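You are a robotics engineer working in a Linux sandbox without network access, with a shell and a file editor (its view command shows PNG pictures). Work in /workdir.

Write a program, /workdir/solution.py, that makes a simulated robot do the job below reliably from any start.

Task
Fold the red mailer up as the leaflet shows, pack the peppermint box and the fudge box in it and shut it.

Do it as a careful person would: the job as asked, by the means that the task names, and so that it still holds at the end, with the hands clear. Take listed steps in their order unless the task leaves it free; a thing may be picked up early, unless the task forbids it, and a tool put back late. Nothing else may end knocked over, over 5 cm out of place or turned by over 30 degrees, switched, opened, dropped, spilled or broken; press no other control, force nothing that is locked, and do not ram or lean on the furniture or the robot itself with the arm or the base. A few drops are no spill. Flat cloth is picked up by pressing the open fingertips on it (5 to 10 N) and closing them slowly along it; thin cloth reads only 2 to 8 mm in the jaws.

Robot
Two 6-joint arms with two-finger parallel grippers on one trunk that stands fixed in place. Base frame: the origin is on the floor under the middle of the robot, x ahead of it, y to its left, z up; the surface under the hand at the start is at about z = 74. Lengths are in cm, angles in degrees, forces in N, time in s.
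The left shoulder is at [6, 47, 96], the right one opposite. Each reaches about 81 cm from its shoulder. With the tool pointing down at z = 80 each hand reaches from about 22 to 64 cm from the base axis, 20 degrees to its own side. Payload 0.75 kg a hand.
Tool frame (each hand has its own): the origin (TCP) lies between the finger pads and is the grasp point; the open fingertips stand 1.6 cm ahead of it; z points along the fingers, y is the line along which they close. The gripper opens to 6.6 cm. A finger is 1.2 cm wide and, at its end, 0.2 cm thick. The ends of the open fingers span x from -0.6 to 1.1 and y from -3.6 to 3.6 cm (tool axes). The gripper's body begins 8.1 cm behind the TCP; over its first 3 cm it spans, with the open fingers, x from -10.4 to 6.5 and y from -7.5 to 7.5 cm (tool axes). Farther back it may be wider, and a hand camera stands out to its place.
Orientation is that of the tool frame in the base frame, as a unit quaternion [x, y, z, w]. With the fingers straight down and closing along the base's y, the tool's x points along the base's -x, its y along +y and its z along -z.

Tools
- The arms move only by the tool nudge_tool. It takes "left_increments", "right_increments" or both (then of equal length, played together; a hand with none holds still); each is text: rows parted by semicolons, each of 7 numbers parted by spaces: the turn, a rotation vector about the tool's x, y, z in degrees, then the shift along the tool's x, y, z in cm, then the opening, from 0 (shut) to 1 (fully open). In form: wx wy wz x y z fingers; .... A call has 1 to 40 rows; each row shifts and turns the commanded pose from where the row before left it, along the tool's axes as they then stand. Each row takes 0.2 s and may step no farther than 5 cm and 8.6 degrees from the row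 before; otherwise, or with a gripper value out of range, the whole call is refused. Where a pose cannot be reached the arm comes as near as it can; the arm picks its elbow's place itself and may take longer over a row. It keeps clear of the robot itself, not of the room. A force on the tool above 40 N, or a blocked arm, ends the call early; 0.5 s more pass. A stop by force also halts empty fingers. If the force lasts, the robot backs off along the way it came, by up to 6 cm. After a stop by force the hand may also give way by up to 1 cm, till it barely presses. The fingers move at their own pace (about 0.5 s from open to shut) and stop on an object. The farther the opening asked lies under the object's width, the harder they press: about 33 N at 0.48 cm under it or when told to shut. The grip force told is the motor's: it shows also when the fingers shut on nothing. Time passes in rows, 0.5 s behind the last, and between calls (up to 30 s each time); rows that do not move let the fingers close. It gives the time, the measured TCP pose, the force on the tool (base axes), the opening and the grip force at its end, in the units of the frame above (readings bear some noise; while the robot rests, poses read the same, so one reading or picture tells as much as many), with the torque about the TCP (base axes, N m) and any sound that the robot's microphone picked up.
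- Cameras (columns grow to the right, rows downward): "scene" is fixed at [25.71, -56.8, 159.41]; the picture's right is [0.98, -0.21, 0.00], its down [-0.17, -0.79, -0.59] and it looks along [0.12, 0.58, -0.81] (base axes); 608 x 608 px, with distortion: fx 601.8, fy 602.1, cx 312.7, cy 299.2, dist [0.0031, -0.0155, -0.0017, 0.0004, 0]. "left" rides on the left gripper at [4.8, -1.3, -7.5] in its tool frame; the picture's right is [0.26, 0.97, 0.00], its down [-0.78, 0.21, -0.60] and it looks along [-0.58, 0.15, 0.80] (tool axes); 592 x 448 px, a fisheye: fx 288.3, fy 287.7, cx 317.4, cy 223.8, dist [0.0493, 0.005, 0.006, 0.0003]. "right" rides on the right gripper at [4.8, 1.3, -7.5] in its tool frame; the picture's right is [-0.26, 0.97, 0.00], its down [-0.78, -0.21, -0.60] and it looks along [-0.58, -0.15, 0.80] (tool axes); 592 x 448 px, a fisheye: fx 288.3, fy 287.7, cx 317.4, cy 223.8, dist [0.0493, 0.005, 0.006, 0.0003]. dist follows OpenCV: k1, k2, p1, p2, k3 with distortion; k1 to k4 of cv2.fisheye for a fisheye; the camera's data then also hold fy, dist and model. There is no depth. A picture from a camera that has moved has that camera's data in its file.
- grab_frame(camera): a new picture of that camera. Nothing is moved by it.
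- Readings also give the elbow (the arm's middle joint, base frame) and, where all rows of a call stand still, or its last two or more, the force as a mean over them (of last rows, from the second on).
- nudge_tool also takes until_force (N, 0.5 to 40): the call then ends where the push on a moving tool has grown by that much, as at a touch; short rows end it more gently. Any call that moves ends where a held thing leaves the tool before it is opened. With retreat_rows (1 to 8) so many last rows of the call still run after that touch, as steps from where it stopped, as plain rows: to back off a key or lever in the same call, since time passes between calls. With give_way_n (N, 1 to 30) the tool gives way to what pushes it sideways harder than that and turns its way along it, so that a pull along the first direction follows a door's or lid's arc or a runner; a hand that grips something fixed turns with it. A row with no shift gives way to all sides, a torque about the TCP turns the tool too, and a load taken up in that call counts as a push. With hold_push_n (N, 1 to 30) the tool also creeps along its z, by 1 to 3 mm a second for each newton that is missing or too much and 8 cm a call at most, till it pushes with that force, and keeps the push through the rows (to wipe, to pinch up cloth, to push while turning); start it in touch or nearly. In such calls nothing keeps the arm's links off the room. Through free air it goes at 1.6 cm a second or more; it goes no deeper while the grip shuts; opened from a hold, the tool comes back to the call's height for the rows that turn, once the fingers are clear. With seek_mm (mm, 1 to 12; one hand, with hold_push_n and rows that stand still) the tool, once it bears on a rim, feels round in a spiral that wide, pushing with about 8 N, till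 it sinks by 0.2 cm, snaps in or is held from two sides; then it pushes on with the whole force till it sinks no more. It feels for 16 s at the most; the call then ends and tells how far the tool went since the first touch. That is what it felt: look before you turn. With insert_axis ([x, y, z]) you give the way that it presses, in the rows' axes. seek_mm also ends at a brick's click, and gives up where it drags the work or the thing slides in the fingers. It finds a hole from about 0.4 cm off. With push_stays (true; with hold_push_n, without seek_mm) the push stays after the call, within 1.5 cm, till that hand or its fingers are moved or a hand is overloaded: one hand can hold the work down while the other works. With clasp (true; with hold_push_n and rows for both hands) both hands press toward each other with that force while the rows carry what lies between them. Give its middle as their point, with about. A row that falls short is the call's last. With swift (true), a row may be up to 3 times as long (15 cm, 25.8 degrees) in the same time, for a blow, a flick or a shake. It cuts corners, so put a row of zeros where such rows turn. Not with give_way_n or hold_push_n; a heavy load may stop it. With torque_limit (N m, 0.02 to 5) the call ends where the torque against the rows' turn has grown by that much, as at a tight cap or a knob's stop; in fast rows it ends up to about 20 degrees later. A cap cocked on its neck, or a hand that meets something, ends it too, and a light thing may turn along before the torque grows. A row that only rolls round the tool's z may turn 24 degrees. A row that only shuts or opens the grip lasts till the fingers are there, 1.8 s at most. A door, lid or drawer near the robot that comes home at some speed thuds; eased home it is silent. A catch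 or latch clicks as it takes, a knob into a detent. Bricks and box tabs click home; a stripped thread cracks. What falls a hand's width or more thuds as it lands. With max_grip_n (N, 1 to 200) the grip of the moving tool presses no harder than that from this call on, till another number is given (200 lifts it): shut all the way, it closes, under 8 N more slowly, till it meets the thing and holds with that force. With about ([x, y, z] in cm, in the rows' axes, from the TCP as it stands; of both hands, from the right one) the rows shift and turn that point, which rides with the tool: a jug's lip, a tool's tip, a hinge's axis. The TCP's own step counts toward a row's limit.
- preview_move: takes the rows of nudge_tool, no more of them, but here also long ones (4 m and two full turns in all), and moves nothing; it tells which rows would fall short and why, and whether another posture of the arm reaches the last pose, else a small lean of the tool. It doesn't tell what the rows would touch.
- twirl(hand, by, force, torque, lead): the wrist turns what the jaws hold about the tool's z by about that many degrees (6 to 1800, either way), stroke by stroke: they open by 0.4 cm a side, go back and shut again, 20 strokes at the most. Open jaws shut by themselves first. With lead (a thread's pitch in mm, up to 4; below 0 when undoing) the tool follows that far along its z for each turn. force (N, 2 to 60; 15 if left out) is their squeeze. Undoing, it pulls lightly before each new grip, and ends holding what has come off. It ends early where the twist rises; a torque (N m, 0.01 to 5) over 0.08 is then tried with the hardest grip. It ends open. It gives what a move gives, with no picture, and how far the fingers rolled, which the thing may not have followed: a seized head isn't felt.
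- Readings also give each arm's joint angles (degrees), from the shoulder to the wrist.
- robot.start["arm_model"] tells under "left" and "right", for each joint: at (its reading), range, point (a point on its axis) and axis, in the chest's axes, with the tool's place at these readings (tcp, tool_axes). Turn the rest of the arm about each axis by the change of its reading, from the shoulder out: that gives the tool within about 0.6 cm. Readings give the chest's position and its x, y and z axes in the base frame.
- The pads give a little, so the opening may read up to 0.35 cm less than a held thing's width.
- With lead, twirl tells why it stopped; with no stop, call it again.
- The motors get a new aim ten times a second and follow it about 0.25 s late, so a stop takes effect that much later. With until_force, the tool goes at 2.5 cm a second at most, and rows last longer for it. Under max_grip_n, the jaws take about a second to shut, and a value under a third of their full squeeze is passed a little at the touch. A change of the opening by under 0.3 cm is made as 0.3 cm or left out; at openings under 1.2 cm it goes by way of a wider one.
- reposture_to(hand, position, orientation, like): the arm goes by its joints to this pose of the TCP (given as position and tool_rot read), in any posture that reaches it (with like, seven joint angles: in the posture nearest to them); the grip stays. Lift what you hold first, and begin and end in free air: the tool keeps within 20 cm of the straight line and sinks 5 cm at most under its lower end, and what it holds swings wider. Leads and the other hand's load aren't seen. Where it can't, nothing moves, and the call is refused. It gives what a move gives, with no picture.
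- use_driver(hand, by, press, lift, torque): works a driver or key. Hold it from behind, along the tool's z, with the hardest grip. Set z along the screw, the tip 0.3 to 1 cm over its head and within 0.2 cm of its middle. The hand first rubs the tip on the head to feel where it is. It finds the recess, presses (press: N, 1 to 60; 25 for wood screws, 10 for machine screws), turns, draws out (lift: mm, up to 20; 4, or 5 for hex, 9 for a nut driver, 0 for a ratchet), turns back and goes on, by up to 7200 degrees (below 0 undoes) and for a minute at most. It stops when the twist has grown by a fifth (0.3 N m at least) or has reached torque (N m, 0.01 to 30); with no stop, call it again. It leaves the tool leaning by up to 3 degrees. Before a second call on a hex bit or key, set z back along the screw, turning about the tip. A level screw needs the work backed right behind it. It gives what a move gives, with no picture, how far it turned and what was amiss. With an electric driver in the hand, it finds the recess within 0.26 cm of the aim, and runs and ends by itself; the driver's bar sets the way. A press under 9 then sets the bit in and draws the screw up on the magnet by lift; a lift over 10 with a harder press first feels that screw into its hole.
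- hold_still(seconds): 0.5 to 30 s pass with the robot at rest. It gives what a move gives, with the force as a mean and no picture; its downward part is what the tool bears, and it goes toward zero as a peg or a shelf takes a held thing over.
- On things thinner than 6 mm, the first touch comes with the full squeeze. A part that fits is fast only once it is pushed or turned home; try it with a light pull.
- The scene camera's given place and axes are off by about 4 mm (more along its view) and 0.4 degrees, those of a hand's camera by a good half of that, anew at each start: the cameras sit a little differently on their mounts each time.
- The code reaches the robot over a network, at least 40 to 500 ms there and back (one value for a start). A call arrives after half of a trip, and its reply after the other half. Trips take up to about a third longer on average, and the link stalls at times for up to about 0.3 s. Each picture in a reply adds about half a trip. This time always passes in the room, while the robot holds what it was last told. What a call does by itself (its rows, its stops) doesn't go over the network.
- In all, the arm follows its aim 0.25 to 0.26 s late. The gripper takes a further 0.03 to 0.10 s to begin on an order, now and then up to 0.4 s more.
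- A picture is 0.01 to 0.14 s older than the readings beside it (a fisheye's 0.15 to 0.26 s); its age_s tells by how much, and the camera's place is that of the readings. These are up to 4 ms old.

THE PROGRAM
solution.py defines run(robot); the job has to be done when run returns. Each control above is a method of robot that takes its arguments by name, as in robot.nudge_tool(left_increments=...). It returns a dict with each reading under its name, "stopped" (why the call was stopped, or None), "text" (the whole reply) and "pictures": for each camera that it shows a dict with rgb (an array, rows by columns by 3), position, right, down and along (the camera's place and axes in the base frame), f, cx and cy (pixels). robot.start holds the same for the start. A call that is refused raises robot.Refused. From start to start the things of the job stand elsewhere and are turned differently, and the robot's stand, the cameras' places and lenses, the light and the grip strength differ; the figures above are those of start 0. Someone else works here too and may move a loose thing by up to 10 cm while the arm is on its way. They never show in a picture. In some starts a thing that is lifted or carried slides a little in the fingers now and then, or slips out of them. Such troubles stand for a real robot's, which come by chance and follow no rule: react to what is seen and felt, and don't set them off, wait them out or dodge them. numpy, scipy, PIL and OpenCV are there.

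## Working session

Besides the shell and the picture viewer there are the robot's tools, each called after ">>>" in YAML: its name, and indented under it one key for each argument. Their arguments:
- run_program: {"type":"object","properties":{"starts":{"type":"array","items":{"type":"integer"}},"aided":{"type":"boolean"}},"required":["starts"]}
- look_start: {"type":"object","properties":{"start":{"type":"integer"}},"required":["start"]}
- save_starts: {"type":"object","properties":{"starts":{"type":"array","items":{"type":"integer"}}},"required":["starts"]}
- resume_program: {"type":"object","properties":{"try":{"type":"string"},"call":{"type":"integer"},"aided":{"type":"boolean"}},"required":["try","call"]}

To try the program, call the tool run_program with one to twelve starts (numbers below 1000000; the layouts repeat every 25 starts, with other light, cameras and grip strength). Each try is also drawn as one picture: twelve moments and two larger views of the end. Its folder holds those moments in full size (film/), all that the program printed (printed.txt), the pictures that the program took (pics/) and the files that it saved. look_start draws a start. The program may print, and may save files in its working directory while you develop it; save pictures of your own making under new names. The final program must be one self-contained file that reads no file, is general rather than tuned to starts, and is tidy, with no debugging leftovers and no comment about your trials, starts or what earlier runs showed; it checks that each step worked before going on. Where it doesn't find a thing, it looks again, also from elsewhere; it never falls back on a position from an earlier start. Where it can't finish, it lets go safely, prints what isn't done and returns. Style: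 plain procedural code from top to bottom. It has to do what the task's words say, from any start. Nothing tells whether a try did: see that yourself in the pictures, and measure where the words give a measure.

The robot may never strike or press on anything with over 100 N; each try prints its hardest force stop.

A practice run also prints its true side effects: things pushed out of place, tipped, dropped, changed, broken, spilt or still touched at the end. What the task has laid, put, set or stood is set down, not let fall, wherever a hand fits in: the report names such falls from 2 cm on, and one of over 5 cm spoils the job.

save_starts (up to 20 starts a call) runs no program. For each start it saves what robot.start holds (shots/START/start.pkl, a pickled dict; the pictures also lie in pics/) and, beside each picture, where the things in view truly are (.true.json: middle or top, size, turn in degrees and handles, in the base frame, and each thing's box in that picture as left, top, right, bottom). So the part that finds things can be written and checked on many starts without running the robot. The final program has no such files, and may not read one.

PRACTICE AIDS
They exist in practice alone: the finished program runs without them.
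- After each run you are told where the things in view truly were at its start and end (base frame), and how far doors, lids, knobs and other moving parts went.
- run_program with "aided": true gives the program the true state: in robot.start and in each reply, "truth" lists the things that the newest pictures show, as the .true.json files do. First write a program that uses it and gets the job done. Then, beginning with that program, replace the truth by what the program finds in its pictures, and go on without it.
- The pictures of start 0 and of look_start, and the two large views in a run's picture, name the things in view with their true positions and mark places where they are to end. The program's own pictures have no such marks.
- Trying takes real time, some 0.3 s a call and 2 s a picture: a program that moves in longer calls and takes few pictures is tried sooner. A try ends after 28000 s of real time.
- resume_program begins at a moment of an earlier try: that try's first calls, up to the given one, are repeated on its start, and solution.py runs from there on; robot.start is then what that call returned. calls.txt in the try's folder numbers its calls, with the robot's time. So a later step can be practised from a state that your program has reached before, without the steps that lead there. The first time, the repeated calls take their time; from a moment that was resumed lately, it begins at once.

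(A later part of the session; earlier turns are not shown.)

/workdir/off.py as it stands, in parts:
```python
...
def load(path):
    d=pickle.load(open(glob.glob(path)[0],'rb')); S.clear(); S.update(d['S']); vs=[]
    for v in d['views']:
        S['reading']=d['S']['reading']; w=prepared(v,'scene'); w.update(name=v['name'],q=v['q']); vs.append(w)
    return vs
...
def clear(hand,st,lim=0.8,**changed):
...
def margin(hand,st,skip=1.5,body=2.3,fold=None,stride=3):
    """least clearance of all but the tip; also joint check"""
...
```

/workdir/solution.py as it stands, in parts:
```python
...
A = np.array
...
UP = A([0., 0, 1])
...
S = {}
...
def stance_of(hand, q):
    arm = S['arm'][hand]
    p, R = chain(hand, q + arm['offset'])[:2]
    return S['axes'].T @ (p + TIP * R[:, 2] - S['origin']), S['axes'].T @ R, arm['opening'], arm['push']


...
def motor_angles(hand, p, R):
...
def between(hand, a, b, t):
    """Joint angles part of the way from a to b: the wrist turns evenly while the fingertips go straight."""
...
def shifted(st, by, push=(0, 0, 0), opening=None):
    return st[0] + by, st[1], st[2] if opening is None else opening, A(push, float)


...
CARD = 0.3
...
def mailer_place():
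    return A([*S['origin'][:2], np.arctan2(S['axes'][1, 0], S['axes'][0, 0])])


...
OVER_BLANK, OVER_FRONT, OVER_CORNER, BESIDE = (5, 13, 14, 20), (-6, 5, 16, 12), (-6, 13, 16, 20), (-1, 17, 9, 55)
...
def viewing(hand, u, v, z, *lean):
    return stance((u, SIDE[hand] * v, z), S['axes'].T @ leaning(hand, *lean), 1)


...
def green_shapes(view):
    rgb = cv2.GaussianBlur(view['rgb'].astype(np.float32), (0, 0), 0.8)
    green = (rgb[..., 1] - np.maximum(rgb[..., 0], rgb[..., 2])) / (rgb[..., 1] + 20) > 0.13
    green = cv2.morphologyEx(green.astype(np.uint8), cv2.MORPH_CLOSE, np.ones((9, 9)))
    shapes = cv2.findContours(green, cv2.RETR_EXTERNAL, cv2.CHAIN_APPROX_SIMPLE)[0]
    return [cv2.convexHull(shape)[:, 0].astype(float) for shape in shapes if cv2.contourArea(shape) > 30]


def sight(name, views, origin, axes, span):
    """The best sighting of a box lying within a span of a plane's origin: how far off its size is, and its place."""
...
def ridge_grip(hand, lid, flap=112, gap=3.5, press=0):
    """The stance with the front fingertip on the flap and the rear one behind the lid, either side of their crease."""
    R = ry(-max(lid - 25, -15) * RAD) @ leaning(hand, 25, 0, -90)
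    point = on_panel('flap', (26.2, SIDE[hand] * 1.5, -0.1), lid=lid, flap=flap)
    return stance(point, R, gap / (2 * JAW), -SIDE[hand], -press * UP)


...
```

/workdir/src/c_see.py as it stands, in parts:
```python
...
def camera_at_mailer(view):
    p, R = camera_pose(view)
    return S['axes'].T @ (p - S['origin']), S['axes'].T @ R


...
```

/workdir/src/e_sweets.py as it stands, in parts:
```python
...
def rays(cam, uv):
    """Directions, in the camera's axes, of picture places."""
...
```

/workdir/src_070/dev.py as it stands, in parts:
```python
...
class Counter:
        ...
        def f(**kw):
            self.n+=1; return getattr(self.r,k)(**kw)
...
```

```bash
cd /workdir; for n in 7 19; do echo "# $n"; awk '/== wings done/,0' runs/071_start$n/log.txt | grep -v ^posture | sed -E 's/(l|r)(be|fe|o|t|i)=-?[0-9]+ //g; s/[pf]\([^)]*\) //g' | cut -c1-190 | head -24; done
```

```text
# 7
== wings done, call 564, t=1189 M(0.4,-0.3,0.1,y0,t0) L=-1 T=65 lw=103 rw=101 |l 4.5,17.9,16.0 e-0.2,-0.1,0.1 f11 |r 4.5,-18.0,16.1 e-0.2,0.0,0.2 f12 
fit 0.79 [40.6 -0.1  0. ] M(-0.1,-0.3,y-1) F=90/90 B=90/nan T=59/65
pinched M(-0.0,-0.7,0.2,y-1,t0) B=90 F=90 T=65 lw=103 rw=100 |l -1.1,9.2,4.0 e0.1,-0.3,0.0 f7 w0.86 |r 3.5,-18.2,16.3 e-0.3,-0.1,0.4 f7 
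fit 0.78 [37.8  0.3  1.8] M(-0.1,-0.4,y-1) F=90/90 B=90/nan L=-4/-1 T=59/nan
fit 0.73 [37.7 -0.   0.9] M(0.0,-0.1,y0) F=90/nan B=90/nan L=-2/-1 T=68/nan
lid seen -2 M(0.0,-0.1,0.1,y0,t0) F=90 lw=103 rw=100 |l -1.7,17.5,8.8 e-0.5,0.2,-0.2 f13 |r -0.8,-16.7,8.9 e-0.2,0.0,-0.1 f6 
squeezed M(1.6,-2.1,0.1,y-10,t0) B=91 L=22 T=84 lw=103 rw=100 |l 2.4,1.6,17.3 e-0.2,0.1,2.0 f11 w1.56 |r -1.1,-16.7,8.7 e-0.4,-0.0,-0.3 f3 
fit 0.74 [40.5 -1.3 -9.2] M(0.0,-0.0,y0) F=90/90 B=90/90 L=8/8 T=68/74
lid seen 8 M(0.0,-0.0,0.1,y0,t0) B=90 F=90 L=8 T=74 lw=103 rw=100 |l -7.1,17.4,8.6 e-0.2,0.1,-0.4 f5 |r -0.9,-16.0,9.5 e0.1,0.2,0.5 f13 
RETRY tuck_in a place is out of reach of the left hand
fit 0.74 [40.4 -1.3 -8.9] M(0.1,-0.0,y-0) F=90/90 B=90/90 L=8/8 T=68/74
lid seen 8 M(0.1,-0.0,0.1,y-0,t0) B=90 F=90 L=8 T=74 lw=103 rw=100 |l -1.3,16.9,8.9 e-0.4,-0.1,-0.1 f5 |r -1.0,-16.8,9.5 e0.1,0.1,0.5 f9 
RETRY tuck_in a place is out of reach of the left hand
fit 0.71 [40.5 -1.3 -8.9] M(0.0,-0.0,y-0) F=90/90 B=90/nan L=8/8 T=68/74
lid seen 8 M(0.0,-0.0,0.1,y-0,t0) F=90 L=8 T=74 lw=103 rw=100 |l -1.1,17.0,9.0 e-0.1,-0.1,-0.0 f6 |r -0.7,-16.8,9.7 e0.3,0.2,0.7 f10 
RETRY tuck_in a place is out of reach of the left hand
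fit 0.68 [40.5 -1.3 -9. ] M(0.0,0.0,y0) F=90/90 B=90/90 L=8/8 T=68/74
lid seen 8 M(0.0,0.0,0.1,y0,t0) B=90 F=90 L=8 T=74 lw=103 rw=100 |l -1.1,17.0,8.9 e-0.1,-0.1,-0.1 f6 |r -0.3,-16.6,9.8 e0.7,0.3,0.8 f5 
RETRY tuck_in a place is out of reach of the left hand
fit 0.73 [40.4 -1.3 -8.8] M(0.1,-0.0,y-0) F=90/90 B=90/nan L=7/8 T=68/74
lid seen 7 M(0.1,-0.0,0.1,y-0,t0) F=90 L=8 T=74 lw=103 rw=100 |l -0.9,17.0,9.0 e-0.0,0.0,-0.0 f7 |r -0.8,-17.0,9.4 e0.2,0.0,0.4 f8 
RETRY tuck_in a place is out of reach of the left hand
TROUBLE shut the lid does not stay shut
at trouble M(0.1,-0.0,0.1,y-0,t0) F=90 L=8 T=74 lw=103 rw=100 |l -4.2,17.8,18.0 e-0.2,-0.2,0.0 f8 |r -0.9,-17.1,9.3 e0.1,-0.1,0.3 f3 
# 19
== wings done, call 528, t=1019 M(-0.3,-0.3,0.1,y-0,t0) B=90 F=90 L=-1 T=65 lw=103 rw=100 |l 4.4,17.8,15.8 e-0.1,-0.2,-0.1 f11 |r 4.3,-18.0,16.0 e-0.2,0.0,0.1 f11 
fit 0.82 [39.9 -0.2 -0.7] M(-0.5,-0.3,y-1) F=90/nan B=90/nan T=61/65
pinched M(-0.5,-0.1,0.1,y-2,t0) B=90 F=90 T=65 lw=103 rw=100 |l -1.4,9.7,3.6 e-0.2,0.2,-0.4 f16 w0.85 |r 3.7,-18.2,16.2 e-0.2,-0.0,0.3 f7 
fit 0.89 [37.7  0.6  1.5] M(-0.4,-0.1,y-2) F=90/89 B=90/90 L=-2/-1 T=61/nan
fit 0.81 [37.5  0.5  0.4] M(-0.2,-0.1,y-0) F=90/89 B=90/nan L=-2/-1 T=68/nan
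lid seen -2 M(-0.2,-0.1,0.1,y-0,t0) lw=103 rw=100 |l -1.3,17.0,8.9 e-0.2,-0.0,-0.1 f13 |r -0.2,-16.8,9.0 e0.3,0.2,0.0 f5 
squeezed M(1.1,-1.2,0.1,y-6,t0) B=90 L=7 T=64 lw=103 rw=100 |l 3.3,1.6,18.5 e0.7,0.1,3.1 f26 w5.61 |r -0.4,-16.8,8.9 e0.1,0.2,-0.1 f5 
ODD 554 {'stopped in row 5 (left hand)': 'the held thing left the tool; the commanded pose is now the measured one'}
fit 0.64 [44.  18.2 27.8] M(1.8,0.3,y23) F=90/90 B=90/91 L=88/88 T=90/10
fit 0.83 [44.4 34.8 46.7] M(-0.1,-0.2,y3) F=90/90 B=90/91 L=82/82 T=90/16
RETRY move_together a place is out of reach of the right hand
fit 0.90 [44.4 34.8 50.4] M(-0.2,-0.3,y-0) F=90/90 B=90/91 L=53/82 T=68/16
lid seen 53 M(-0.3,-0.3,0.1,y-0,t0) B=91 F=90 L=82 T=16 lw=103 rw=100 |l -7.5,5.6,10.7 e-0.0,-0.2,0.2 f11 |r -20.7,-25.9,10.2 e-0.2,-0.4,-0.3 f18 
squeezed M(-1.4,-3.1,0.1,y-34,t0) B=91 F=90 L=83 T=46 lw=103 rw=100 |l -3.8,1.7,8.7 e-0.5,0.2,-0.7 f5 w2.21 |r -20.6,-25.9,10.1 e-0.1,-0.3,-0.4 f8 
swung M(-0.7,-3.4,0.1,y-37,t0) B=91 F=90 L=84 T=46 lw=103 rw=100 |l -3.9,1.9,7.7 e-0.3,0.4,-0.7 f6 |r -20.6,-25.9,10.1 e-0.1,-0.3,-0.4 f7 
opened M(-0.3,-3.8,0.1,y-38,t0) B=91 F=90 L=80 T=47 lw=103 rw=100 |l -6.6,2.0,7.2 e-0.1,0.1,-0.0 f13 |r -20.6,-25.9,10.0 e-0.1,-0.3,-0.5 f5 
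RETRY tuck_in the left arm cannot take the posture needed
RETRY move_together a place is out of reach of the right hand
fit 0.96 [47.2 32.6 13. ] M(0.0,-0.4,y-1) F=90/90 B=90/nan L=54/52 T=68/46
lid seen 54 M(0.0,-0.4,0.1,y-1,t0) F=90 L=52 T=46 lw=103 rw=100 |l -16.1,14.4,17.7 e0.2,-0.2,-0.3 f3 |r -2.9,-30.3,9.9 e0.1,-0.3,-0.6 f5 
squeezed M(2.1,-0.9,0.1,y-2,t0) B=91 F=90 L=78 T=45 lw=103 rw=100 |l -3.8,1.5,8.9 e-0.4,-0.0,-0.3 f6 w1.16 |r -2.9,-30.3,9.7 e0.1,-0.3,-0.8 f1 
RETRY move_together a place is out of reach of the right hand
fit 0.84 [49.4 32.6 11. ] M(0.1,-0.4,y-1) F=90/90 B=90/nan L=54/52 T=68/46
lid seen 54 M(0.1,-0.4,0.1,y-1,t0) B=91 F=90 L=52 T=46 lw=103 rw=100 |l -7.1,18.3,17.6 e-0.3,0.0,-0.4 f11 |r -4.0,-30.0,9.6 e0.1,-0.3,-0.9 f2 
```

```bash
cd /workdir; grep -n -E "grab_frame" runs/071_start19/calls.txt | sed -n '/^5[3-5][0-9]/p' | cut -c1-100 | head -20; ls runs/071_start19/pics | grep png | tail -45 | tr '\n' ' '; echo; grep -E "^(54[0-9]|55[0-5]) " runs/071_start19/calls_log.txt | cut -c1-150; echo; grep -hE "^squeezed" runs/06[56]_*/log.txt runs/071_*/log.txt | sed -E 's/(l|r)(be|fe|o|t|i|w)=-?[0-9]+ //g; s/[pf]\([^)]*\) //g; s/\|r.*//' | cut -c1-150
```

```text
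531:531 1024.7 s grab_frame
536:536 1035.4 s grab_frame
542:542 1048.4 s grab_frame
545:545 1054.6 s grab_frame
546:546 1054.8 s grab_frame
547:547 1055.5 s grab_frame
552:552 1066.4 s grab_frame
559:559 1080.2 s grab_frame
495_scene.png 501_scene.png 505_scene.png 510_left.png 514_scene.png 517_scene.png 524_left.png 526_scene.png 535_scene.png 539_scene.png 542_scene.png 548_scene.png 551_scene.png 557_scene.png 561_left.png 566_scene.png 572_left.png 575_left.png 576_right.png 577_scene.png 582_scene.png 589_left.png 590_right.png 593_left.png 594_right.png 596_left.png 597_right.png 598_scene.png 603_scene.png 605_scene.png 607_scene.png 613_left.png 614_right.png 615_scene.png 621_scene.png 628_left.png 629_right.png 630_scene.png 637_left.png 638_right.png 639_scene.png 646_left.png 647_right.png 648_scene.png 654_scene.png 
540 1047 {'l': 27} [-0.1  0.8  1.4  1.4 -0.5 -0.7] [-0.5 -0.7  0.1 -0.8 -0.3  1.2] 
543 1054 {'l': 20, 'r': 20} [-0.2 -1.1  1.2  1.  -0.5 -0.9] [-0.3  0.7  0.6 -0.5 -0.6  0.4] 
548 1061 {'l': 23} [-0.1  0.2  1.   0.3 -1.   0.1] [-0.4  0.4  0.5 -0.4 -0.6  0.3] 
549 1064 {'l': 13} [ 0.8  1.2  2.1 -0.1 -0.9  0.6] [-0.4  0.4  0.4 -0.5 -0.6  0.4] 
550 1066 {'l': 4} [ 0.9  2.1  1.6 -0.2 -0.6  0.8] [-0.4  0.3  0.5 -0.4 -0.6  0.3] 
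551 1066 {'l': 1} [ 0.8  2.3  1.7 -0.5 -0.6  0.8] [-0.4  0.3  0.5 -0.5 -0.6  0.4] 
553 1068 {'l': 1} [ 0.7  1.6  0.6  0.4 -0.9  0.5] [-0.4  0.3  0.4 -0.5 -0.6  0.4] 
554 1070 {'l': 5} [-0.2 -1.9  0.1  0.  -0.4  0.4] [-0.4  0.3  0.4 -0.6 -0.6  0.5] {'stopped in row 5 (left hand)': 'the held thing left the tool; the 
555 1071 {'l': 2} [-0.1 -1.9  0.9 -0.1 -0.8 -0.1] [-0.  0. -0. -0.  0.  0.] 

squeezed M(-0.4,-0.5,0.1,y-0,t0) B=91 L=8 T=115 |l 2.7,1.7,15.3 e0.1,0.2,-0.1 f17 w3.65 
squeezed M(-0.4,0.4,0.1,y-1,t0) B=91 L=9 T=115 |l 2.5,1.6,15.4 e-0.1,0.1,-0.0 f1 w3.70 
squeezed M(1.0,-1.1,0.1,y-6,t0) B=91 L=16 T=115 |l 2.8,1.7,15.4 e0.2,0.2,-0.0 f21 w2.99 
squeezed M(0.0,-1.3,0.1,y-8,t0) B=91 L=14 T=115 |l 2.8,1.9,15.1 e0.3,0.4,-0.3 f2 w3.74 
squeezed M(-0.5,-0.2,0.1,y-0,t0) B=91 L=8 T=115 |l 2.7,1.7,15.4 e0.1,0.2,0.0 f20 w3.74 
squeezed M(0.2,-0.7,0.1,y-3,t0) B=91 F=90 L=12 T=115 |l 2.8,1.7,15.3 e0.2,0.2,-0.1 f17 w3.64 
squeezed M(-0.5,-0.3,0.1,y-1,t0) B=90 L=8 T=115 |l 3.0,1.6,15.7 e0.4,0.1,0.3 f4 w3.25 
squeezed M(-0.0,-0.3,0.1,y0,t0) B=91 L=9 T=115 |l 2.7,1.6,15.4 e0.1,0.1,-0.0 f13 w3.34 
squeezed M(0.3,-0.3,0.1,y-0,t0) B=91 L=8 T=115 |l 2.7,1.6,15.1 e0.1,0.1,-0.3 f22 w3.90 
squeezed M(-0.2,-0.4,0.1,y-0,t0) B=91 F=90 L=11 T=115 |l 2.6,1.5,15.5 e-0.0,0.0,0.1 f9 w3.38 
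squeezed M(-0.2,-0.1,0.1,y-0,t0) B=91 F=90 L=11 T=115 |l 2.5,1.5,15.4 e-0.0,0.0,-0.0 f2 w3.40 
squeezed M(1.0,-0.6,0.1,y-3,t0) B=91 L=12 T=115 |l 2.8,1.6,15.1 e0.3,0.1,-0.3 f15 w3.64 
squeezed M(-0.2,-0.1,0.1,y-1,t0) B=91 L=8 T=115 |l 2.6,1.5,15.2 e0.0,-0.0,-0.2 f19 w3.72 
squeezed M(0.4,-0.4,0.1,y-1,t0) B=91 L=10 T=115 |l 2.5,1.6,15.1 e-0.1,0.1,-0.3 f12 w3.61 
squeezed M(-0.5,0.0,0.1,y0,t0) B=91 L=11 T=115 |l 2.3,1.6,14.9 e-0.3,0.1,-0.5 f24 w3.94 
squeezed M(-0.1,0.4,0.1,y1,t0) B=90 L=9 T=115 |l 2.9,1.7,15.3 e0.3,0.2,-0.1 f14 w3.92 
squeezed M(0.4,-0.1,0.1,y-0,t0) B=91 L=9 T=115 |l 2.5,1.6,15.2 e-0.1,0.1,-0.2 f11 w3.76 
squeezed M(1.1,-1.2,0.1,y-6,t0) B=90 L=7 T=64 |l 3.3,1.6,18.5 e0.7,0.1,3.1 f26 w5.61 
squeezed M(-1.4,-3.1,0.1,y-34,t0) B=91 F=90 L=83 T=46 |l -3.8,1.7,8.7 e-0.5,0.2,-0.7 f5 w2.21 
squeezed M(2.1,-0.9,0.1,y-2,t0) B=91 F=90 L=78 T=45 |l -3.8,1.5,8.9 e-0.4,-0.0,-0.3 f6 w1.16 
squeezed M(-0.0,-0.4,0.1,y-1,t0) B=90 L=7 T=115 |l 3.6,1.5,16.4 e1.0,0.0,1.0 f18 w2.34 
squeezed M(-0.5,0.0,0.2,y-1,t0) B=90 L=8 T=115 |l 3.4,1.7,16.1 e0.8,0.2,0.7 f8 w2.81 
squeezed M(-0.1,-0.6,0.1,y-1,t0) B=91 L=10 T=115 |l 2.4,1.5,14.9 e-0.2,-0.0,-0.5 f15 w3.66 
squeezed M(0.2,-0.3,0.1,y-1,t0) B=90 L=9 T=115 |l 3.0,1.7,15.8 e0.4,0.2,0.4 f10 w3.10 
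squeezed M(-0.4,0.2,0.2,y0,t0) B=90 F=90 L=8 T=115 |l 3.5,1.9,16.6 e1.0,0.4,1.2 f11 w2.67 
squeezed M(-0.0,-0.0,0.1,y-0,t0) B=90 L=10 T=115 |l 2.9,1.7,15.9 e0.3,0.2,0.5 f20 w3.02 
squeezed M(-0.3,-0.5,0.1,y-0,t0) B=91 L=11 T=115 |l 2.4,1.5,15.4 e-0.2,0.0,-0.0 f6 w3.57 
squeezed M(1.6,-2.1,0.1,y-10,t0) B=91 L=22 T=84 |l 2.4,1.6,17.3 e-0.2,0.1,2.0 f11 w1.56 
squeezed M(0.3,-0.1,0.1,y-1,t0) B=91 L=12 T=115 |l 3.0,1.6,15.4 e0.4,0.1,0.0 f16 w3.52 
```

```bash
cd /workdir; python3 - <<'E'
import cv2,glob,numpy as np
def near(run,tag):
    return sorted(glob.glob(f'runs/{run}/pics/*_scene.png'))
import re
ims=[]
for run,n in (('071_start19','582'),):
    pass
def last_scene(run,k):
    fs=near(run,0); return fs[k]
a=cv2.imread('runs/071_start19/pics/582_scene.png')
fs=near('071_start7',0); print([f[-13:] for f in fs[-12:]])
fs17=near('071_start17',0); print([f[-13:] for f in fs17[-8:]])
b=cv2.imread(fs[-8]); c=cv2.imread(fs17[-6])
def crop(x): return cv2.resize(x[60:400,200:540],None,fx=1.6,fy=1.6,interpolation=cv2.INTER_CUBIC)
cv2.imwrite('/tmp/z.png',np.hstack([crop(a),crop(b),crop(c)]))
E
```

```text
['586_scene.png', '589_scene.png', '595_scene.png', '604_scene.png', '615_scene.png', '620_scene.png', '629_scene.png', '638_scene.png', '647_scene.png', '656_scene.png', '665_scene.png', '670_scene.png']
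['559_scene.png', '570_scene.png', '575_scene.png', '578_scene.png', '580_scene.png', '582_scene.png', '591_scene.png', '593_scene.png']
```

View /tmp/z.png

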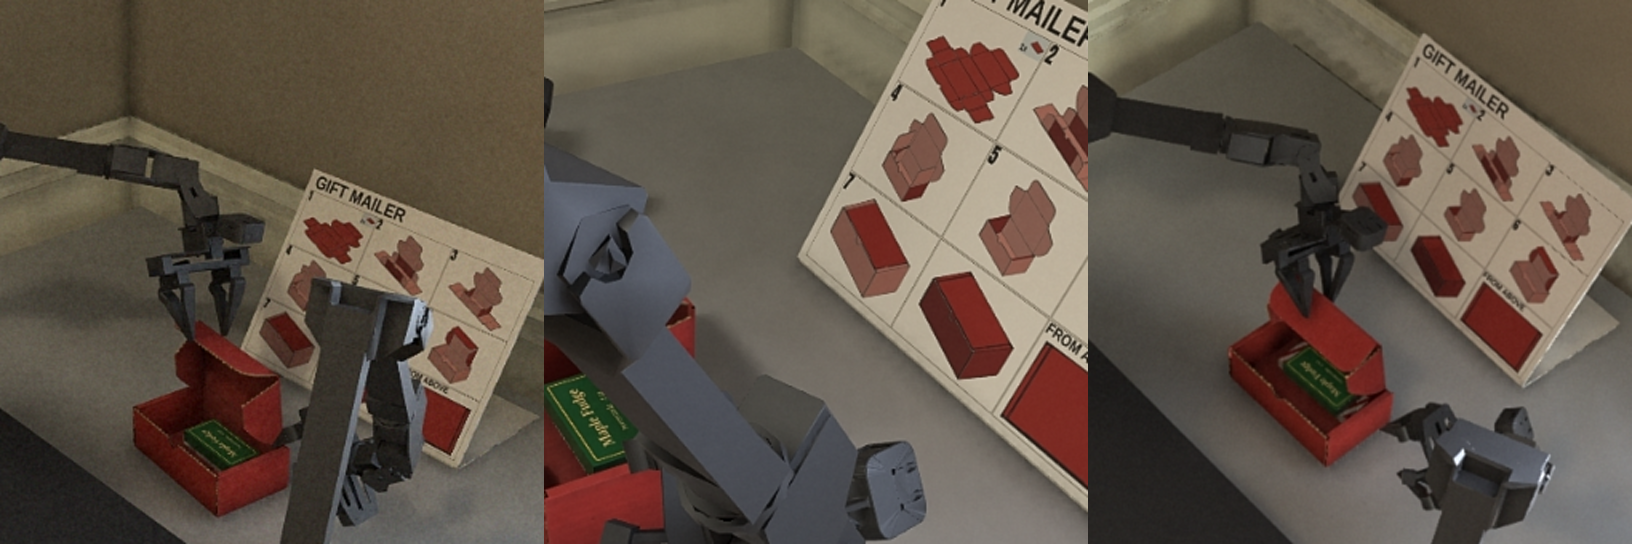

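```bash
cd /workdir; for f in runs/066_*/log.txt runs/071_*/log.txt; do grep -m1 -B1 -hE "^squeezed" $f | sed -E 's/(l|r)(be|fe|o|t|i|w)=-?[0-9]+ //g; s/[pf]\([^)]*\) //g; s/\|r.*//' | tr '\n' ' ' | sed -E 's/\|l [^ ]* e[^ ]* f[0-9]+  squeezed/ ->/' | cut -c1-150; grep -hE "^(swung|lid seen)" $f | sed -n 2,3p | sed -E 's/(l|r)(be|fe|o|t|i|w)=-?[0-9]+ //g; s/[pf]\([^)]*\) //g; s/\|.*//; s/M\([^)]*\)//; s/[BF]=[0-9]+ //g' | tr '\n' ' ' ; echo ${f:5:11}; done | paste - - | cut -c1-220; python3 fake.py shut | tail -8 | cut -c1-200
```

```text
lid seen -3 M(-0.0,-0.3,0.1,y0,t0) L=-1  -> M(-0.0,-0.3,0.1,y0,t0) B=91 L=9 T=115 |l 2.7,1.6,15.4 e0.1,0.1,-0.0 f13 w3.34  	swung  L=72 T=115  lid seen 94 L=91 T=88  066_start10
lid seen -3 M(0.3,-0.3,0.1,y-0,t0)  -> M(0.3,-0.3,0.1,y-0,t0) B=91 L=8 T=115 |l 2.7,1.6,15.1 e0.1,0.1,-0.3 f22 w3.90  	swung  L=73 T=115  lid seen 95 L=92 T=88  066_start12
lid seen -3 M(-0.2,-0.2,0.1,y1,t0) B=90 F=90 L=-1  -> M(-0.2,-0.4,0.1,y-0,t0) B=91 F=90 L=11 T=115 |l 2.6,1.5,15.5 e-0.0,0.0,0.1 f9 w3.38  	swung  L=74 T=115  lid seen 91 L=92 T=88  066_start14
lid seen -3 M(-0.2,-0.1,0.1,y-0,t0) B=90 F=90 T=68  -> M(-0.2,-0.1,0.1,y-0,t0) B=91 F=90 L=11 T=115 |l 2.5,1.5,15.4 e-0.0,0.0,-0.0 f2 w3.40  	swung  L=74 T=115  lid seen 94 L=92 T=88  066_start15
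lid seen -1 M(0.4,0.0,0.1,y-0,t0)  -> M(1.0,-0.6,0.1,y-3,t0) B=91 L=12 T=115 |l 2.8,1.6,15.1 e0.3,0.1,-0.3 f15 w3.64  	swung  L=76 T=115  lid seen 93 L=92 T=88  066_start17
lid seen -2 M(-0.2,0.2,0.1,y-1,t0) L=-1  -> M(-0.2,-0.1,0.1,y-1,t0) B=91 L=8 T=115 |l 2.6,1.5,15.2 e0.0,-0.0,-0.2 f19 w3.72  	swung  L=72 T=115  lid seen 94 L=91 T=88  066_start18
lid seen -3 M(0.4,-0.4,0.1,y-1,t0) F=90 L=-1  -> M(0.4,-0.4,0.1,y-1,t0) B=91 L=10 T=115 |l 2.5,1.6,15.1 e-0.1,0.1,-0.3 f12 w3.61  	swung  L=73 T=115  lid seen 94 L=92 T=88  066_start2/
lid seen -3 M(-0.5,0.0,0.1,y0,t0)  -> M(-0.5,0.0,0.1,y0,t0) B=91 L=11 T=115 |l 2.3,1.6,14.9 e-0.3,0.1,-0.5 f24 w3.94  	swung  L=74 T=115  lid seen 94 L=92 T=88  066_start5/
066_start6/	lid seen -3 M(-0.1,0.5,0.1,y1,t0)  -> M(-0.1,0.4,0.1,y1,t0) B=90 L=9 T=115 |l 2.9,1.7,15.3 e0.3,0.2,-0.1 f14 w3.92  
swung  L=74 T=115  lid seen 94 L=92 T=88  066_start9/	ODD 543 {'stopped in row 4 (left hand)': 'the held thing left the tool; the commanded pose is now the measured one'} squeezed M(0.4,-0.1,0.1,y-0,t0) B
swung  L=74 T=115  lid seen 95 L=92 T=88  071_start17	lid seen -2 M(-0.2,-0.1,0.1,y-0,t0)  -> M(1.1,-1.2,0.1,y-6,t0) B=90 L=7 T=64 |l 3.3,1.6,18.5 e0.7,0.1,3.1 f26 w5.61  
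lid seen 53  L=82 T=16  swung  L=84 T=46  071_start19	lid seen -2 M(-0.0,-0.4,0.1,y-1,t0)  -> M(-0.0,-0.4,0.1,y-1,t0) B=90 L=7 T=115 |l 3.6,1.5,16.4 e1.0,0.0,1.0 f18 w2.34  
swung  L=78 T=110  lid seen 91 L=91 T=88  071_start24	lid seen -3 M(-0.5,0.0,0.1,y-1,t0) F=90  -> M(-0.5,0.0,0.2,y-1,t0) B=90 L=8 T=115 |l 3.4,1.7,16.1 e0.8,0.2,0.7 f8 w2.81  
swung  L=75 T=115  lid seen 94 L=92 T=88  071_start30	lid seen -3 M(-0.1,-0.6,0.1,y-1,t0)  -> M(-0.1,-0.6,0.1,y-1,t0) B=91 L=10 T=115 |l 2.4,1.5,14.9 e-0.2,-0.0,-0.5 f15 w3.66  
swung  L=71 T=115  lid seen 93 L=92 T=88  071_start35	lid seen -2 M(0.2,-0.3,0.1,y-1,t0) F=90  -> M(0.2,-0.3,0.1,y-1,t0) B=90 L=9 T=115 |l 3.0,1.7,15.8 e0.4,0.2,0.4 f10 w3.10  
swung  L=73 T=115  lid seen 93 L=92 T=88  071_start37	lid seen -2 M(-0.4,0.2,0.1,y0,t0) B=90 F=90  -> M(-0.4,0.2,0.2,y0,t0) B=90 F=90 L=8 T=115 |l 3.5,1.9,16.6 e1.0,0.4,1.2 f11 w2.67  
swung  L=79 T=111  lid seen 92 L=91 T=88  071_start43	lid seen -2 M(-0.1,0.3,0.1,y1,t0)  -> M(-0.0,-0.0,0.1,y-0,t0) B=90 L=10 T=115 |l 2.9,1.7,15.9 e0.3,0.2,0.5 f20 w3.02  
swung  L=74 T=115  lid seen 93 L=92 T=88  071_start46	lid seen -4 M(-0.3,-0.2,0.1,y1,t0)  -> M(-0.3,-0.5,0.1,y-0,t0) B=91 L=11 T=115 |l 2.4,1.5,15.4 e-0.2,0.0,-0.0 f6 w3.57  
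swung  L=76 T=115  lid seen 94 L=92 T=88  071_start6/	lid seen -2 M(0.0,-0.1,0.1,y0,t0) F=90  -> M(1.6,-2.1,0.1,y-10,t0) B=91 L=22 T=84 |l 2.4,1.6,17.3 e-0.2,0.1,2.0 f11 w1.56  
lid seen 8  L=8 T=74  lid seen 8  L=8 T=74  071_start7/	071_start8/
ODD 625 {'stopped in row 4 (left hand)': 'the held thing left the tool; the commanded pose is now the measured one'} squeezed M(0.3,-0.1,0.1,y-1,t0) B	swung  L=81 T=98  lid seen 93 L=92 T=88  071_start9/
     ('left', 'pinch') -0.1 [-1.2  9.5  4. ] F 0.3(f+1 d4.5); lfe -0.1(f+1 d3.8); lo -0.1(f-1 d4.0); lt -0.1(f+1 d4.5); li -0.1(f+1 d4.2); q[64, 33, 104, -53, 39, -75]
     ('left', 'carry_to') 0.2 [-3.1  9.5  4.4] F -0.1(f+1 d3.0); lfe -0.1(f+1 d2.8); lo -0.1(f-1 d3.0); lt -0.1(f+1 d3.0); li -0.1(f+1 d2.8); platform 1.2(big); q[66, 31, 106, -53, 40, -73]
     ('left', 'set_grip') 0.3 [-1.2  9.5  4. ] F 0.3(f+1 d4.5); q[64, 33, 104, -53, 39, -75]
     ('left', 'tuck_in') -0.1 [-5.1  1.5  6.2] L -0.1(rail d10.9); T -0.1(rail d10.9); lw 0.1(rail d10.3); q[58, 30, 100, 13, 24, -46]
     ('left', 'lift_off') -0.1 [-5.1  1.5 11.7] T -0.1(f+1 d4.8); q[58, 24, 98, 10, 32, -42]
     ('left', 'shut') 0.8 [-4.9  5.3 15. ] T 0.8(f+1 d4.5); q[53, 17, 102, 15, 38, -29]
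RETRY back wall 3
```

```bash
cd /workdir; cat > t_r.py <<'E'
from off import *
import solution as M
vs=load('runs/071_start19/v_fit_1055.pkl' if glob.glob('runs/071_start19/v_fit_1055.pkl') else 'runs/071_start19/v_fit_105*.pkl')
print(S['fold'],mailer_place()); S['fold'].update(flap=64,lid=0)
hand='left'; s=1
def along(*path):
    for a,b in zip(path,path[1:]):
        qa,qb=motor_angles(hand,*a[:2]),motor_angles(hand,*b[:2]); out=[]
        for t in np.linspace(0,1,11):
            st=stance_of(hand,between(hand,qa,qb,t)); st=(st[0],st[1],a[2]+t*(b[2]-a[2]),st[3])
            out.append((margin(hand,st,skip=-1,body=0,stride=1),t,st))
        m,t,st=min(out,key=lambda o:o[0]); print(A([o[0] for o in out]),st[0],clear(hand,st,lim=1.5))
first = ridge_grip(hand, 0, 68, 5.6)
along(viewing(hand,*BESIDE),shifted(first, [-4, s * 3, 6]), shifted(first, 3 * UP),first)
print()
along(viewing(hand,*BESIDE),viewing(hand,-4,18,22,30),shifted(first, [-3, s * 3, 6]), shifted(first, 3 * UP),first)
E
python3 t_r.py
```

```text
{'floor': 0, 'front': 90, 'back': 90, 'lid': np.float64(-2.23013528736355), 'flap': 68, 'left front ear': 90, 'left back ear': 90, 'left wing': 100, 'left outer': 90, 'left top': 88, 'left inner': 92, 'right front ear': 90, 'right back ear': 90, 'right wing': 100, 'right outer': 90, 'right top': 88, 'right inner': 92} [37.53  0.49  0.01]
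[3.   3.   3.   3.   3.   2.93 1.65 0.23 0.76 2.58 3.  ] [ 0.74  8.25 19.64] T 0.2(f+1 d0.2); q[33, 26, 85, 46, 72, -49]
[3.   3.   3.   3.   3.   3.   2.84 2.65 2.53 2.43 2.33] [ 5.48  1.5  21.21] q[40, 44, 44, 28, 86, -47]
[ 2.33  2.06  1.79  1.52  1.25  0.98  0.71  0.44  0.17 -0.1  -0.14] [ 5.48  1.5  18.21] T -0.1(f-1 d0.5); q[40, 44, 50, 29, 81, -49]

[3 3 3 3 3 3 3 3 3 3 3] [-1. 17.  9.] q[21, 23, 126, 87, 50, -52]
[3 3 3 3 3 3 3 3 3 3 3] [-4. 18. 22.] q[33, -2, 115, 31, 54, 17]
[3.   3.   3.   3.   3.   3.   2.93 2.75 2.61 2.47 2.33] [ 5.48  1.5  21.21] q[40, 44, 44, 28, 86, -47]
[ 2.33  2.06  1.79  1.52  1.25  0.98  0.71  0.44  0.17 -0.1  -0.14] [ 5.48  1.5  18.21] T -0.1(f-1 d0.5); q[40, 44, 50, 29, 81, -49]
```

```bash
cd /workdir; ls runs/071_start8/pics | grep png | tail -12 | tr '\n' ' '; ls runs/071_start8/v_fit* | tail -3; ls runs/071_start30/v_fit_10* runs/071_start30/v_fit_9*; awk '/== setout done/,/== pack2 done/' runs/071_start30/log.txt | grep -v ^posture | sed -E 's/(l|r)(be|fe|o|t|i)=-?[0-9]+ //g' | cut -c1-170; grep -h "^packed" runs/06[56]_*/log.txt runs/071_*/log.txt | cut -d' ' -f2 | sort -n | tr '\n' ' '
```

```text
510_scene.png 511_left.png 512_right.png 515_scene.png 516_left.png 517_right.png 520_scene.png 521_left.png 522_right.png 525_left.png 534_left.png 542_scene.png runs/071_start8/v_fit_868.pkl
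runs/071_start8/v_fit_922.pkl
runs/071_start8/v_fit_949.pkl
runs/071_start30/v_fit_1019.pkl
runs/071_start30/v_fit_1060.pkl
runs/071_start30/v_fit_905.pkl
runs/071_start30/v_fit_93.pkl
runs/071_start30/v_fit_939.pkl
runs/071_start30/v_fit_962.pkl
runs/071_start30/v_fit_997.pkl
== setout done, call 417, t=882 M(-1.0,-0.2,0.1,y-1,t0) |l -11.5,35.0,20.2 e0.0,0.0,0.2 f11 |r -11.7,-35.0,20.2 e-0.2,-0.0,0.2 f10 
sight peppermint box 0.04 [48.97 42.11  2.09]
gripped M(-1.0,-0.2,0.1,y-1,t0) p(9.0,41.9,0.8,y-60,t0) f(-6.4,-41.6,0.9,y-71,t0) |l 9.4,42.0,0.2 e-0.1,-0.1,-0.2 f10 w4.72 
ODD 428 {'stopped in row 13 (left hand)': 'the held thing left the tool; the commanded pose is now the measured one'}
fit 0.93 [39.2 -0.  -0.3] M(-0.7,-0.2,y-1) F=89/91 B=89/89 L=1/-0
packed inf None
RETRY pack
sight peppermint box 0.05 [46.01 37.35  0.93]
gripped M(-0.7,-0.2,0.1,y-1,t0) p(6.2,37.3,0.8,y-127,t0) f(-5.8,-41.6,0.9,y-71,t0) B=89 F=91 |l 6.5,37.3,0.4 e-0.1,-0.1,0.0 f7 w4.72 
fit 0.78 [39.3 -0.2 -0.7] M(-0.8,-0.0,y-0) F=89/91 B=89/89 L=1/-0
in hand 0.08 [0.13 0.06 3.14]
over M(-0.8,-0.0,0.1,y-0,t0) p(0.1,-0.3,9.4,y90,t21) f(-5.6,-41.5,0.9,y-70,t0) B=89 F=91 |l 1.1,-0.0,9.0 e-0.1,-0.0,-0.2 f24 w4.72 
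down M(-0.7,-0.0,0.4,y-0,t2) p(1.6,-0.0,2.7,y90,t22) f(-5.6,-41.5,0.9,y-70,t0) B=89 F=91 |l 2.5,0.3,2.3 e0.4,0.1,0.5 f5 w4.72 
opened M(-0.7,-0.0,0.2,y-0,t1) p(1.8,-0.0,1.2,y90,t1) f(-5.6,-41.5,0.9,y-70,t0) B=89 F=90 L=-2 |l 2.5,0.3,2.3 e0.3,0.2,0.5 f3 
fit 0.94 [39.2 -0.  -0.3] M(-0.6,-0.2,y0) F=89/90 B=89/nan
packed 0.05 [2.52 0.01 1.56]
== pack1 done, call 469, t=971 M(-0.6,-0.2,0.1,y0,t0) p(1.9,-0.2,1.1,y89,t0) f(-5.9,-41.6,0.9,y-71,t0) F=90 |l -11.6,35.0,20.4 e-0.2,0.0,0.4 f10 |r -11.0,-34.9,20.0 e0.0,
sight fudge box 0.01 [ 33.84 -41.51   1.91]
gripped M(-0.6,-0.2,0.1,y0,t0) p(1.9,-0.2,1.1,y89,t0) f(-5.8,-41.5,0.9,y-71,t0) F=90 |r -5.1,-41.5,0.4 e0.0,0.1,-0.0 f8 w5.15 
fit 0.87 [39.1 -0.1  0. ] M(-0.5,-0.1,y-0) F=89/nan B=89/nan L=-2/nan
in hand 0.02 [-0.09  0.16  0.01]
over M(-0.5,-0.1,0.1,y-0,t0) p(2.0,-0.1,1.1,y89,t0) f(-0.6,-0.2,9.0,y-90,t19) B=89 F=90 L=-2 |r 0.3,-0.2,8.5 e-0.2,-0.2,-0.8 f21 w5.15 
down M(-0.5,-0.1,0.1,y-0,t0) p(2.0,-0.1,1.1,y89,t0) f(0.8,-0.3,3.8,y-90,t19) B=89 F=90 L=-2 |r 1.7,-0.2,3.3 e0.2,-0.2,-0.1 f4 w5.15 
opened M(-0.5,-0.1,0.1,y-0,t0) p(2.0,-0.1,1.1,y89,t0) f(1.1,-0.3,2.9,y-90,t0) B=89 F=90 L=-2 |r 1.7,-0.2,3.3 e0.2,-0.3,-0.2 f7 
fit 0.90 [39.3 -0.1 -0.1] M(-0.7,-0.1,y0) F=89/90 B=89/nan L=-2/-2
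packed 0.10 [ 1.56 -0.26  1.58]
== pack2 done, call 500, t=1028 M(-0.7,-0.1,0.1,y0,t0) p(1.8,-0.1,1.1,y89,t0) f(0.9,-0.3,2.9,y-90,t0) F=90 |l -11.3,35.1,20.4 e0.1,0.0,0.4 f11 |r -11.4,-35.0,20.3 e-0.2,-
inf inf 0.03 0.04 0.05 0.05 0.06 0.06 0.06 0.07 0.07 0.07 0.07 0.07 0.08 0.08 0.08 0.08 0.09 0.09 0.09 0.09 0.09 0.09 0.10 0.10 0.10 0.10 0.10 0.10 0.11 0.11 0.11 0.11 0.11 0.11 0.12 0.12 0.12 0.13 0.13 0.14 0.14 0.14 0.16 0.19 0.20 0.20 0.20 0.23 0.23 0.24 0.25 0.29 0.30 0.37 1.03 1.11 
```

```bash
cd /workdir; ls runs/071_start8/v_fit_10*; grep -l "^packed 1\.[01]" runs/06[56]_*/log.txt runs/071_*/log.txt; cat > t_p2.py <<'E'
from off import *
import solution as M, sys
ims=[]
for f in sys.argv[1:]:
    vs=load(f); v=vs[0]; im=np.ascontiguousarray(v['rgb'][...,::-1])
    for sh in green_shapes(v): cv2.polylines(im,[sh.astype(np.int32)],True,(0,255,255),1)
    ims.append(im); print(f,sight('peppermint box',vs,S['origin']+CARD*UP,S['axes'],(5,8)))
cv2.imwrite('/tmp/z.png',np.hstack(ims))
E
python3 t_p2.py $(ls runs/071_start8/v_fit_10* | tail -1) runs/071_start30/v_fit_962.pkl
```

```text
runs/071_start8/v_fit_1000.pkl
runs/071_start8/v_fit_1025.pkl
runs/066_start2/log.txt
runs/071_start35/log.txt
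runs/071_start8/v_fit_1025.pkl (inf, None)
runs/071_start30/v_fit_962.pkl (0.049891054736906804, array([2.52, 0.01, 1.56]))
```

View /tmp/z.png

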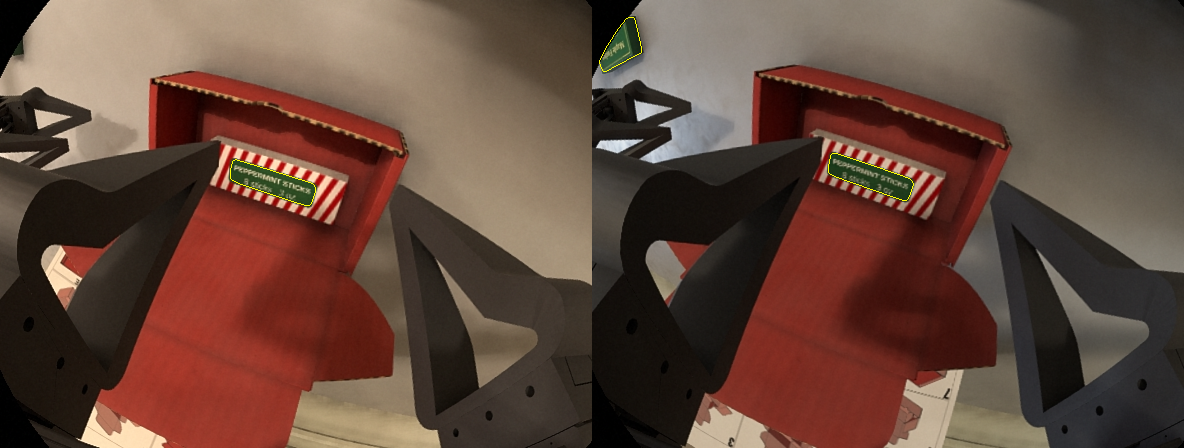

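```bash
cd /workdir; cat > t_r.py <<'E'
from off import *
vs=load('runs/071_start8/v_fit_1025.pkl'); view=vs[0]
p,R=camera_at_mailer(view); p=p-CARD*UP
for shape in green_shapes(view):
    ways=rays(view,shape)@R.T
    P=[(p + ways * (z - p[2]) / ways[:, 2:])[:, :2].astype(np.float32) for z in (1.7,1.69)]
    print(cv2.contourArea(P[0]),cv2.isContourConvex(P[0]),cv2.intersectConvexConvex(*P)[0],cv2.intersectConvexConvex(*map(cv2.convexHull,P))[0])
E
python3 t_r.py; grep -B3 -A3 "^packed 1\.[01]" runs/071_start35/log.txt runs/066_start2/log.txt | grep -v posture | sed -E 's/(l|r)(be|fe|o|t|i)=-?[0-9]+ //g' | cut -c1-170
```

```text
20.218224002065348 False 0.0 20.181249618530273
runs/071_start35/log.txt-fit 0.84 [39.7 -0.4  0.5] M(-0.1,-0.4,y-1) F=88/90 B=88/nan
runs/071_start35/log.txt-ODD 439 {'stopped in row 5 (right hand)': 'the held thing left the tool; the commanded pose is now the measured one'}
runs/071_start35/log.txt-fit 0.88 [39.8 -0.2 -0.1] M(-0.2,-0.6,y0) F=88/90 B=88/nan L=2/-1
runs/071_start35/log.txt:packed 1.11 [ 2.23 -0.11  1.58]
runs/071_start35/log.txt-RETRY pack
runs/071_start35/log.txt-sight fudge box 0.02 [ 39.54 -25.18   1.6 ]
runs/071_start35/log.txt-gripped M(-0.2,-0.6,0.1,y0,t0) p(2.7,-0.2,1.1,y90,t0) f(-0.5,-25.4,0.9,y-89,t0) B=89 F=90 L=-1 |r -0.2,-25.0,0.3 e-0.0,-0.0,-0.1 f6 w5.14 
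--
runs/066_start2/log.txt-gripped M(0.3,-0.5,0.1,y-1,t0) p(3.1,-0.5,1.1,y-91,t0) f(9.8,-42.5,0.9,y-82,t0) F=90 L=-1 |r 9.7,-42.1,0.2 e-0.1,-0.1,-0.2 f10 w5.13 
runs/066_start2/log.txt-ODD 431 {'stopped in row 8 (right hand)': 'the held thing left the tool; the commanded pose is now the measured one'}
runs/066_start2/log.txt-fit 0.90 [39.3 -0.1 -0.3] M(0.3,-0.5,y-1) F=86/90 B=88/89
runs/066_start2/log.txt:packed 1.03 [ 2.12 -0.42  1.57]
runs/066_start2/log.txt-RETRY pack
runs/066_start2/log.txt-sight fudge box 0.01 [ 44.84 -36.71   1.65]
runs/066_start2/log.txt-gripped M(0.3,-0.5,0.1,y-1,t0) p(3.1,-0.5,1.1,y-91,t0) f(5.9,-36.9,0.9,y-86,t0) B=89 L=-1 |r 5.8,-36.8,0.4 e0.0,-0.2,-0.0 f12 w5.13 
```

```bash
cd /workdir; for f in runs/06[1-6]_*/log.txt runs/07*/log.txt; do awk -v f=${f:5:11} '/^== /{st=$2} /^ODD/&&/left the tool/{ if (st!="back"&&st!="ear4") {split(prev,a," "); print f, "after", st, "prev:", a[1], $2,$3,$4,$5,$6,$7,$8} } !/^posture/{prev=$0}' $f; done | cut -c1-120
```

```text
061_start3/ after side1 prev: drawn 320 {'stopped in row 1 (right hand)':
061_start3/ after side1 prev: drawn 323 {'stopped in row 3 (right hand)':
061_start7/ after survey prev: gripped 69 {'stopped in row 13 (right hand)':
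061_start8/ after survey prev: gripped 52 {'stopped in row 5 (left hand)':
061_start8/ after survey prev: gripped 63 {'stopped in row 5 (left hand)':
062_start11 after side1 prev: drawn 290 {'stopped in row 1 (right hand)':
062_start11 after roll2 prev: drawn 435 {'stopped in row 2 (left hand)':
062_start22 after side1 prev: drawn 301 {'stopped in row 1 (right hand)':
062_start3/ after side1 prev: drawn 301 {'stopped in row 1 (right hand)':
062_start7/ after side1 prev: drawn 299 {'stopped in row 1 (right hand)':
062_start8/ after side1 prev: drawn 284 {'stopped in row 2 (right hand)':
062_start8/ after side1 prev: drawn 287 {'stopped in row 2 (right hand)':
062_start8/ after side1 prev: drawn 290 {'stopped in row 3 (right hand)':
063_start3/ after wings prev: lid 572 {'stopped in row 3 (left hand)':
064_start11 after  prev: rolled 242 {'stopped in row 1 (right hand)':
065_start11 after survey prev: gripped 54 {'stopped in row 6 (left hand)':
065_start13 after survey prev: gripped 58 {'stopped in row 4 (right hand)':
066_start2/ after pack1 prev: gripped 431 {'stopped in row 8 (right hand)':
071_start17 after wings prev: lid 543 {'stopped in row 4 (left hand)':
071_start19 after wings prev: squeezed 554 {'stopped in row 5 (left hand)':
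071_start30 after setout prev: gripped 428 {'stopped in row 13 (left hand)':
071_start35 after pack1 prev: fit 439 {'stopped in row 5 (right hand)':
071_start8/ after survey prev: gripped 70 {'stopped in row 7 (right hand)':
071_start9/ after wings prev: lid 625 {'stopped in row 4 (left hand)':
```

```bash
cd /workdir; python3 - <<'E'
import glob,re,numpy as np
for runs in ('06[56]','071'):
    P=[];F=[];T=[]
    for f in glob.glob(f'runs/{runs}_*/log.txt'):
        for l in open(f):
            if l.startswith('down'):
                m=re.search(r'M\(.*?,t(\d+)\) p\(([^)]*)\) f\(([^)]*)\)',l)
                if not m: continue
                p=m[2].split(','); q=m[3].split(','); T.append(int(m[1]))
                if int(p[4][1:])>8: P.append(float(p[2])-1.15)
                else: F.append(float(q[2])-2.9)
    print(runs,np.round(sorted(P),1),'\n',np.round(sorted(F),1),sorted(T))
E
for d in runs/071_*; do echo "# $d $(awk '/== front done/,/== side2 done/' $d/log.txt | grep -E "^(back bent|back upright|back seen|seen|RETRY|== side)" | sed -E 's/^back seen.* B=([0-9]+\/[0-9a-z]+).*/s\1/; s/^back bent.* B=([0-9]+).*/bent\1/; s/^back upright.* B=([0-9]+).*/up\1/; s/^seen \(([0-9]+).*/[\1]/; s/^== side1.* F=([0-9]+).* rt=([0-9]+).*/|F\1 rt\2|/; s/^== side2.* lt=([0-9]+).*/lt\1/' | cut -c1-30| tr '\n' ' ')"; done
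```

```text
06[56] [1.1 1.1 1.2 1.2 1.2 1.4 1.4 1.4 1.5 1.6 1.6 1.6 1.8 1.8 2.4 3.1] 
 [0.7 0.7 0.8 0.8 0.9 1.  1.1 1.2 1.2 1.6 1.6 1.7 1.8 2.  2.  2.2] [0, 0, 0, 0, 0, 0, 0, 0, 0, 0, 0, 0, 0, 0, 0, 0, 0, 0, 0, 0, 0, 0, 0, 0, 0, 1, 1, 1, 1, 1, 1, 2]
071 [1.  1.  1.1 1.2 1.2 1.2 1.2 1.6 1.6 1.6 1.6 2.4] 
 [0.5 0.6 0.9 1.  1.  1.1 1.2 1.4 1.6 1.7 2.3] [0, 0, 0, 0, 0, 0, 0, 0, 1, 1, 1, 1, 1, 1, 1, 1, 2, 2, 2, 2, 2, 2, 4]
# runs/071_start17 bent86 up89 s88/89 [0] s89/89 [48] s88/89 [90] [90] |F88 rt85| [0] [48] [90] [90] lt89 
# runs/071_start19 bent75 up88 s87/88 [0] s88/88 [48] s88/88 [90] [90] |F88 rt93| [0] [48] [90] [90] lt92 
# runs/071_start24 bent88 up88 s88/88 [0] s88/89 [48] s88/88 [90] [90] [90] |F88 rt89| [0] [48] [90] [90] lt88 
# runs/071_start30 bent84 up89 s89/89 [0] s89/89 [48] s88/89 [90] [90] |F88 rt83| [0] [48] [90] [90] lt90 
# runs/071_start35 bent85 up88 s88/88 [0] s88/89 [48] s87/88 [90] [90] |F88 rt86| [0] [48] [90] [90] lt87 
# runs/071_start37 bent77 up88 s88/88 [0] s88/89 [48] s88/88 [90] [90] |F88 rt86| [0] [48] [90] [90] lt87 
# runs/071_start43 bent78 up87 s87/87 [0] s86/87 [48] s86/87 [90] [90] |F88 rt87| [0] [48] [90] [90] lt88 
# runs/071_start46 bent81 up89 s88/89 [0] s88/89 [48] s87/88 [90] [90] [90] |F88 rt85| [0] [48] [90] [90] lt86 
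# runs/071_start6 bent77 up89 s89/89 [0] s88/89 [48] s88/89 [90] [90] |F88 rt87| [0] [48] [90] [90] lt90 
# runs/071_start7 bent85 up87 s88/88 [0] s88/88 [48] s87/88 [90] [90] |F88 rt82| [0] [48] [90] [90] lt88 
# runs/071_start8 bent89 up88 s89/89 [0] s89/89 [48] s88/89 [90] [90] [90] |F88 rt88| [0] [48] [90] [90] lt84 
# runs/071_start9 bent79 up88 s89/88 [0] s89/89 [48] s88/88 [90] [90] [90] |F88 rt87| [0] [48] [90] [90] lt84 
```

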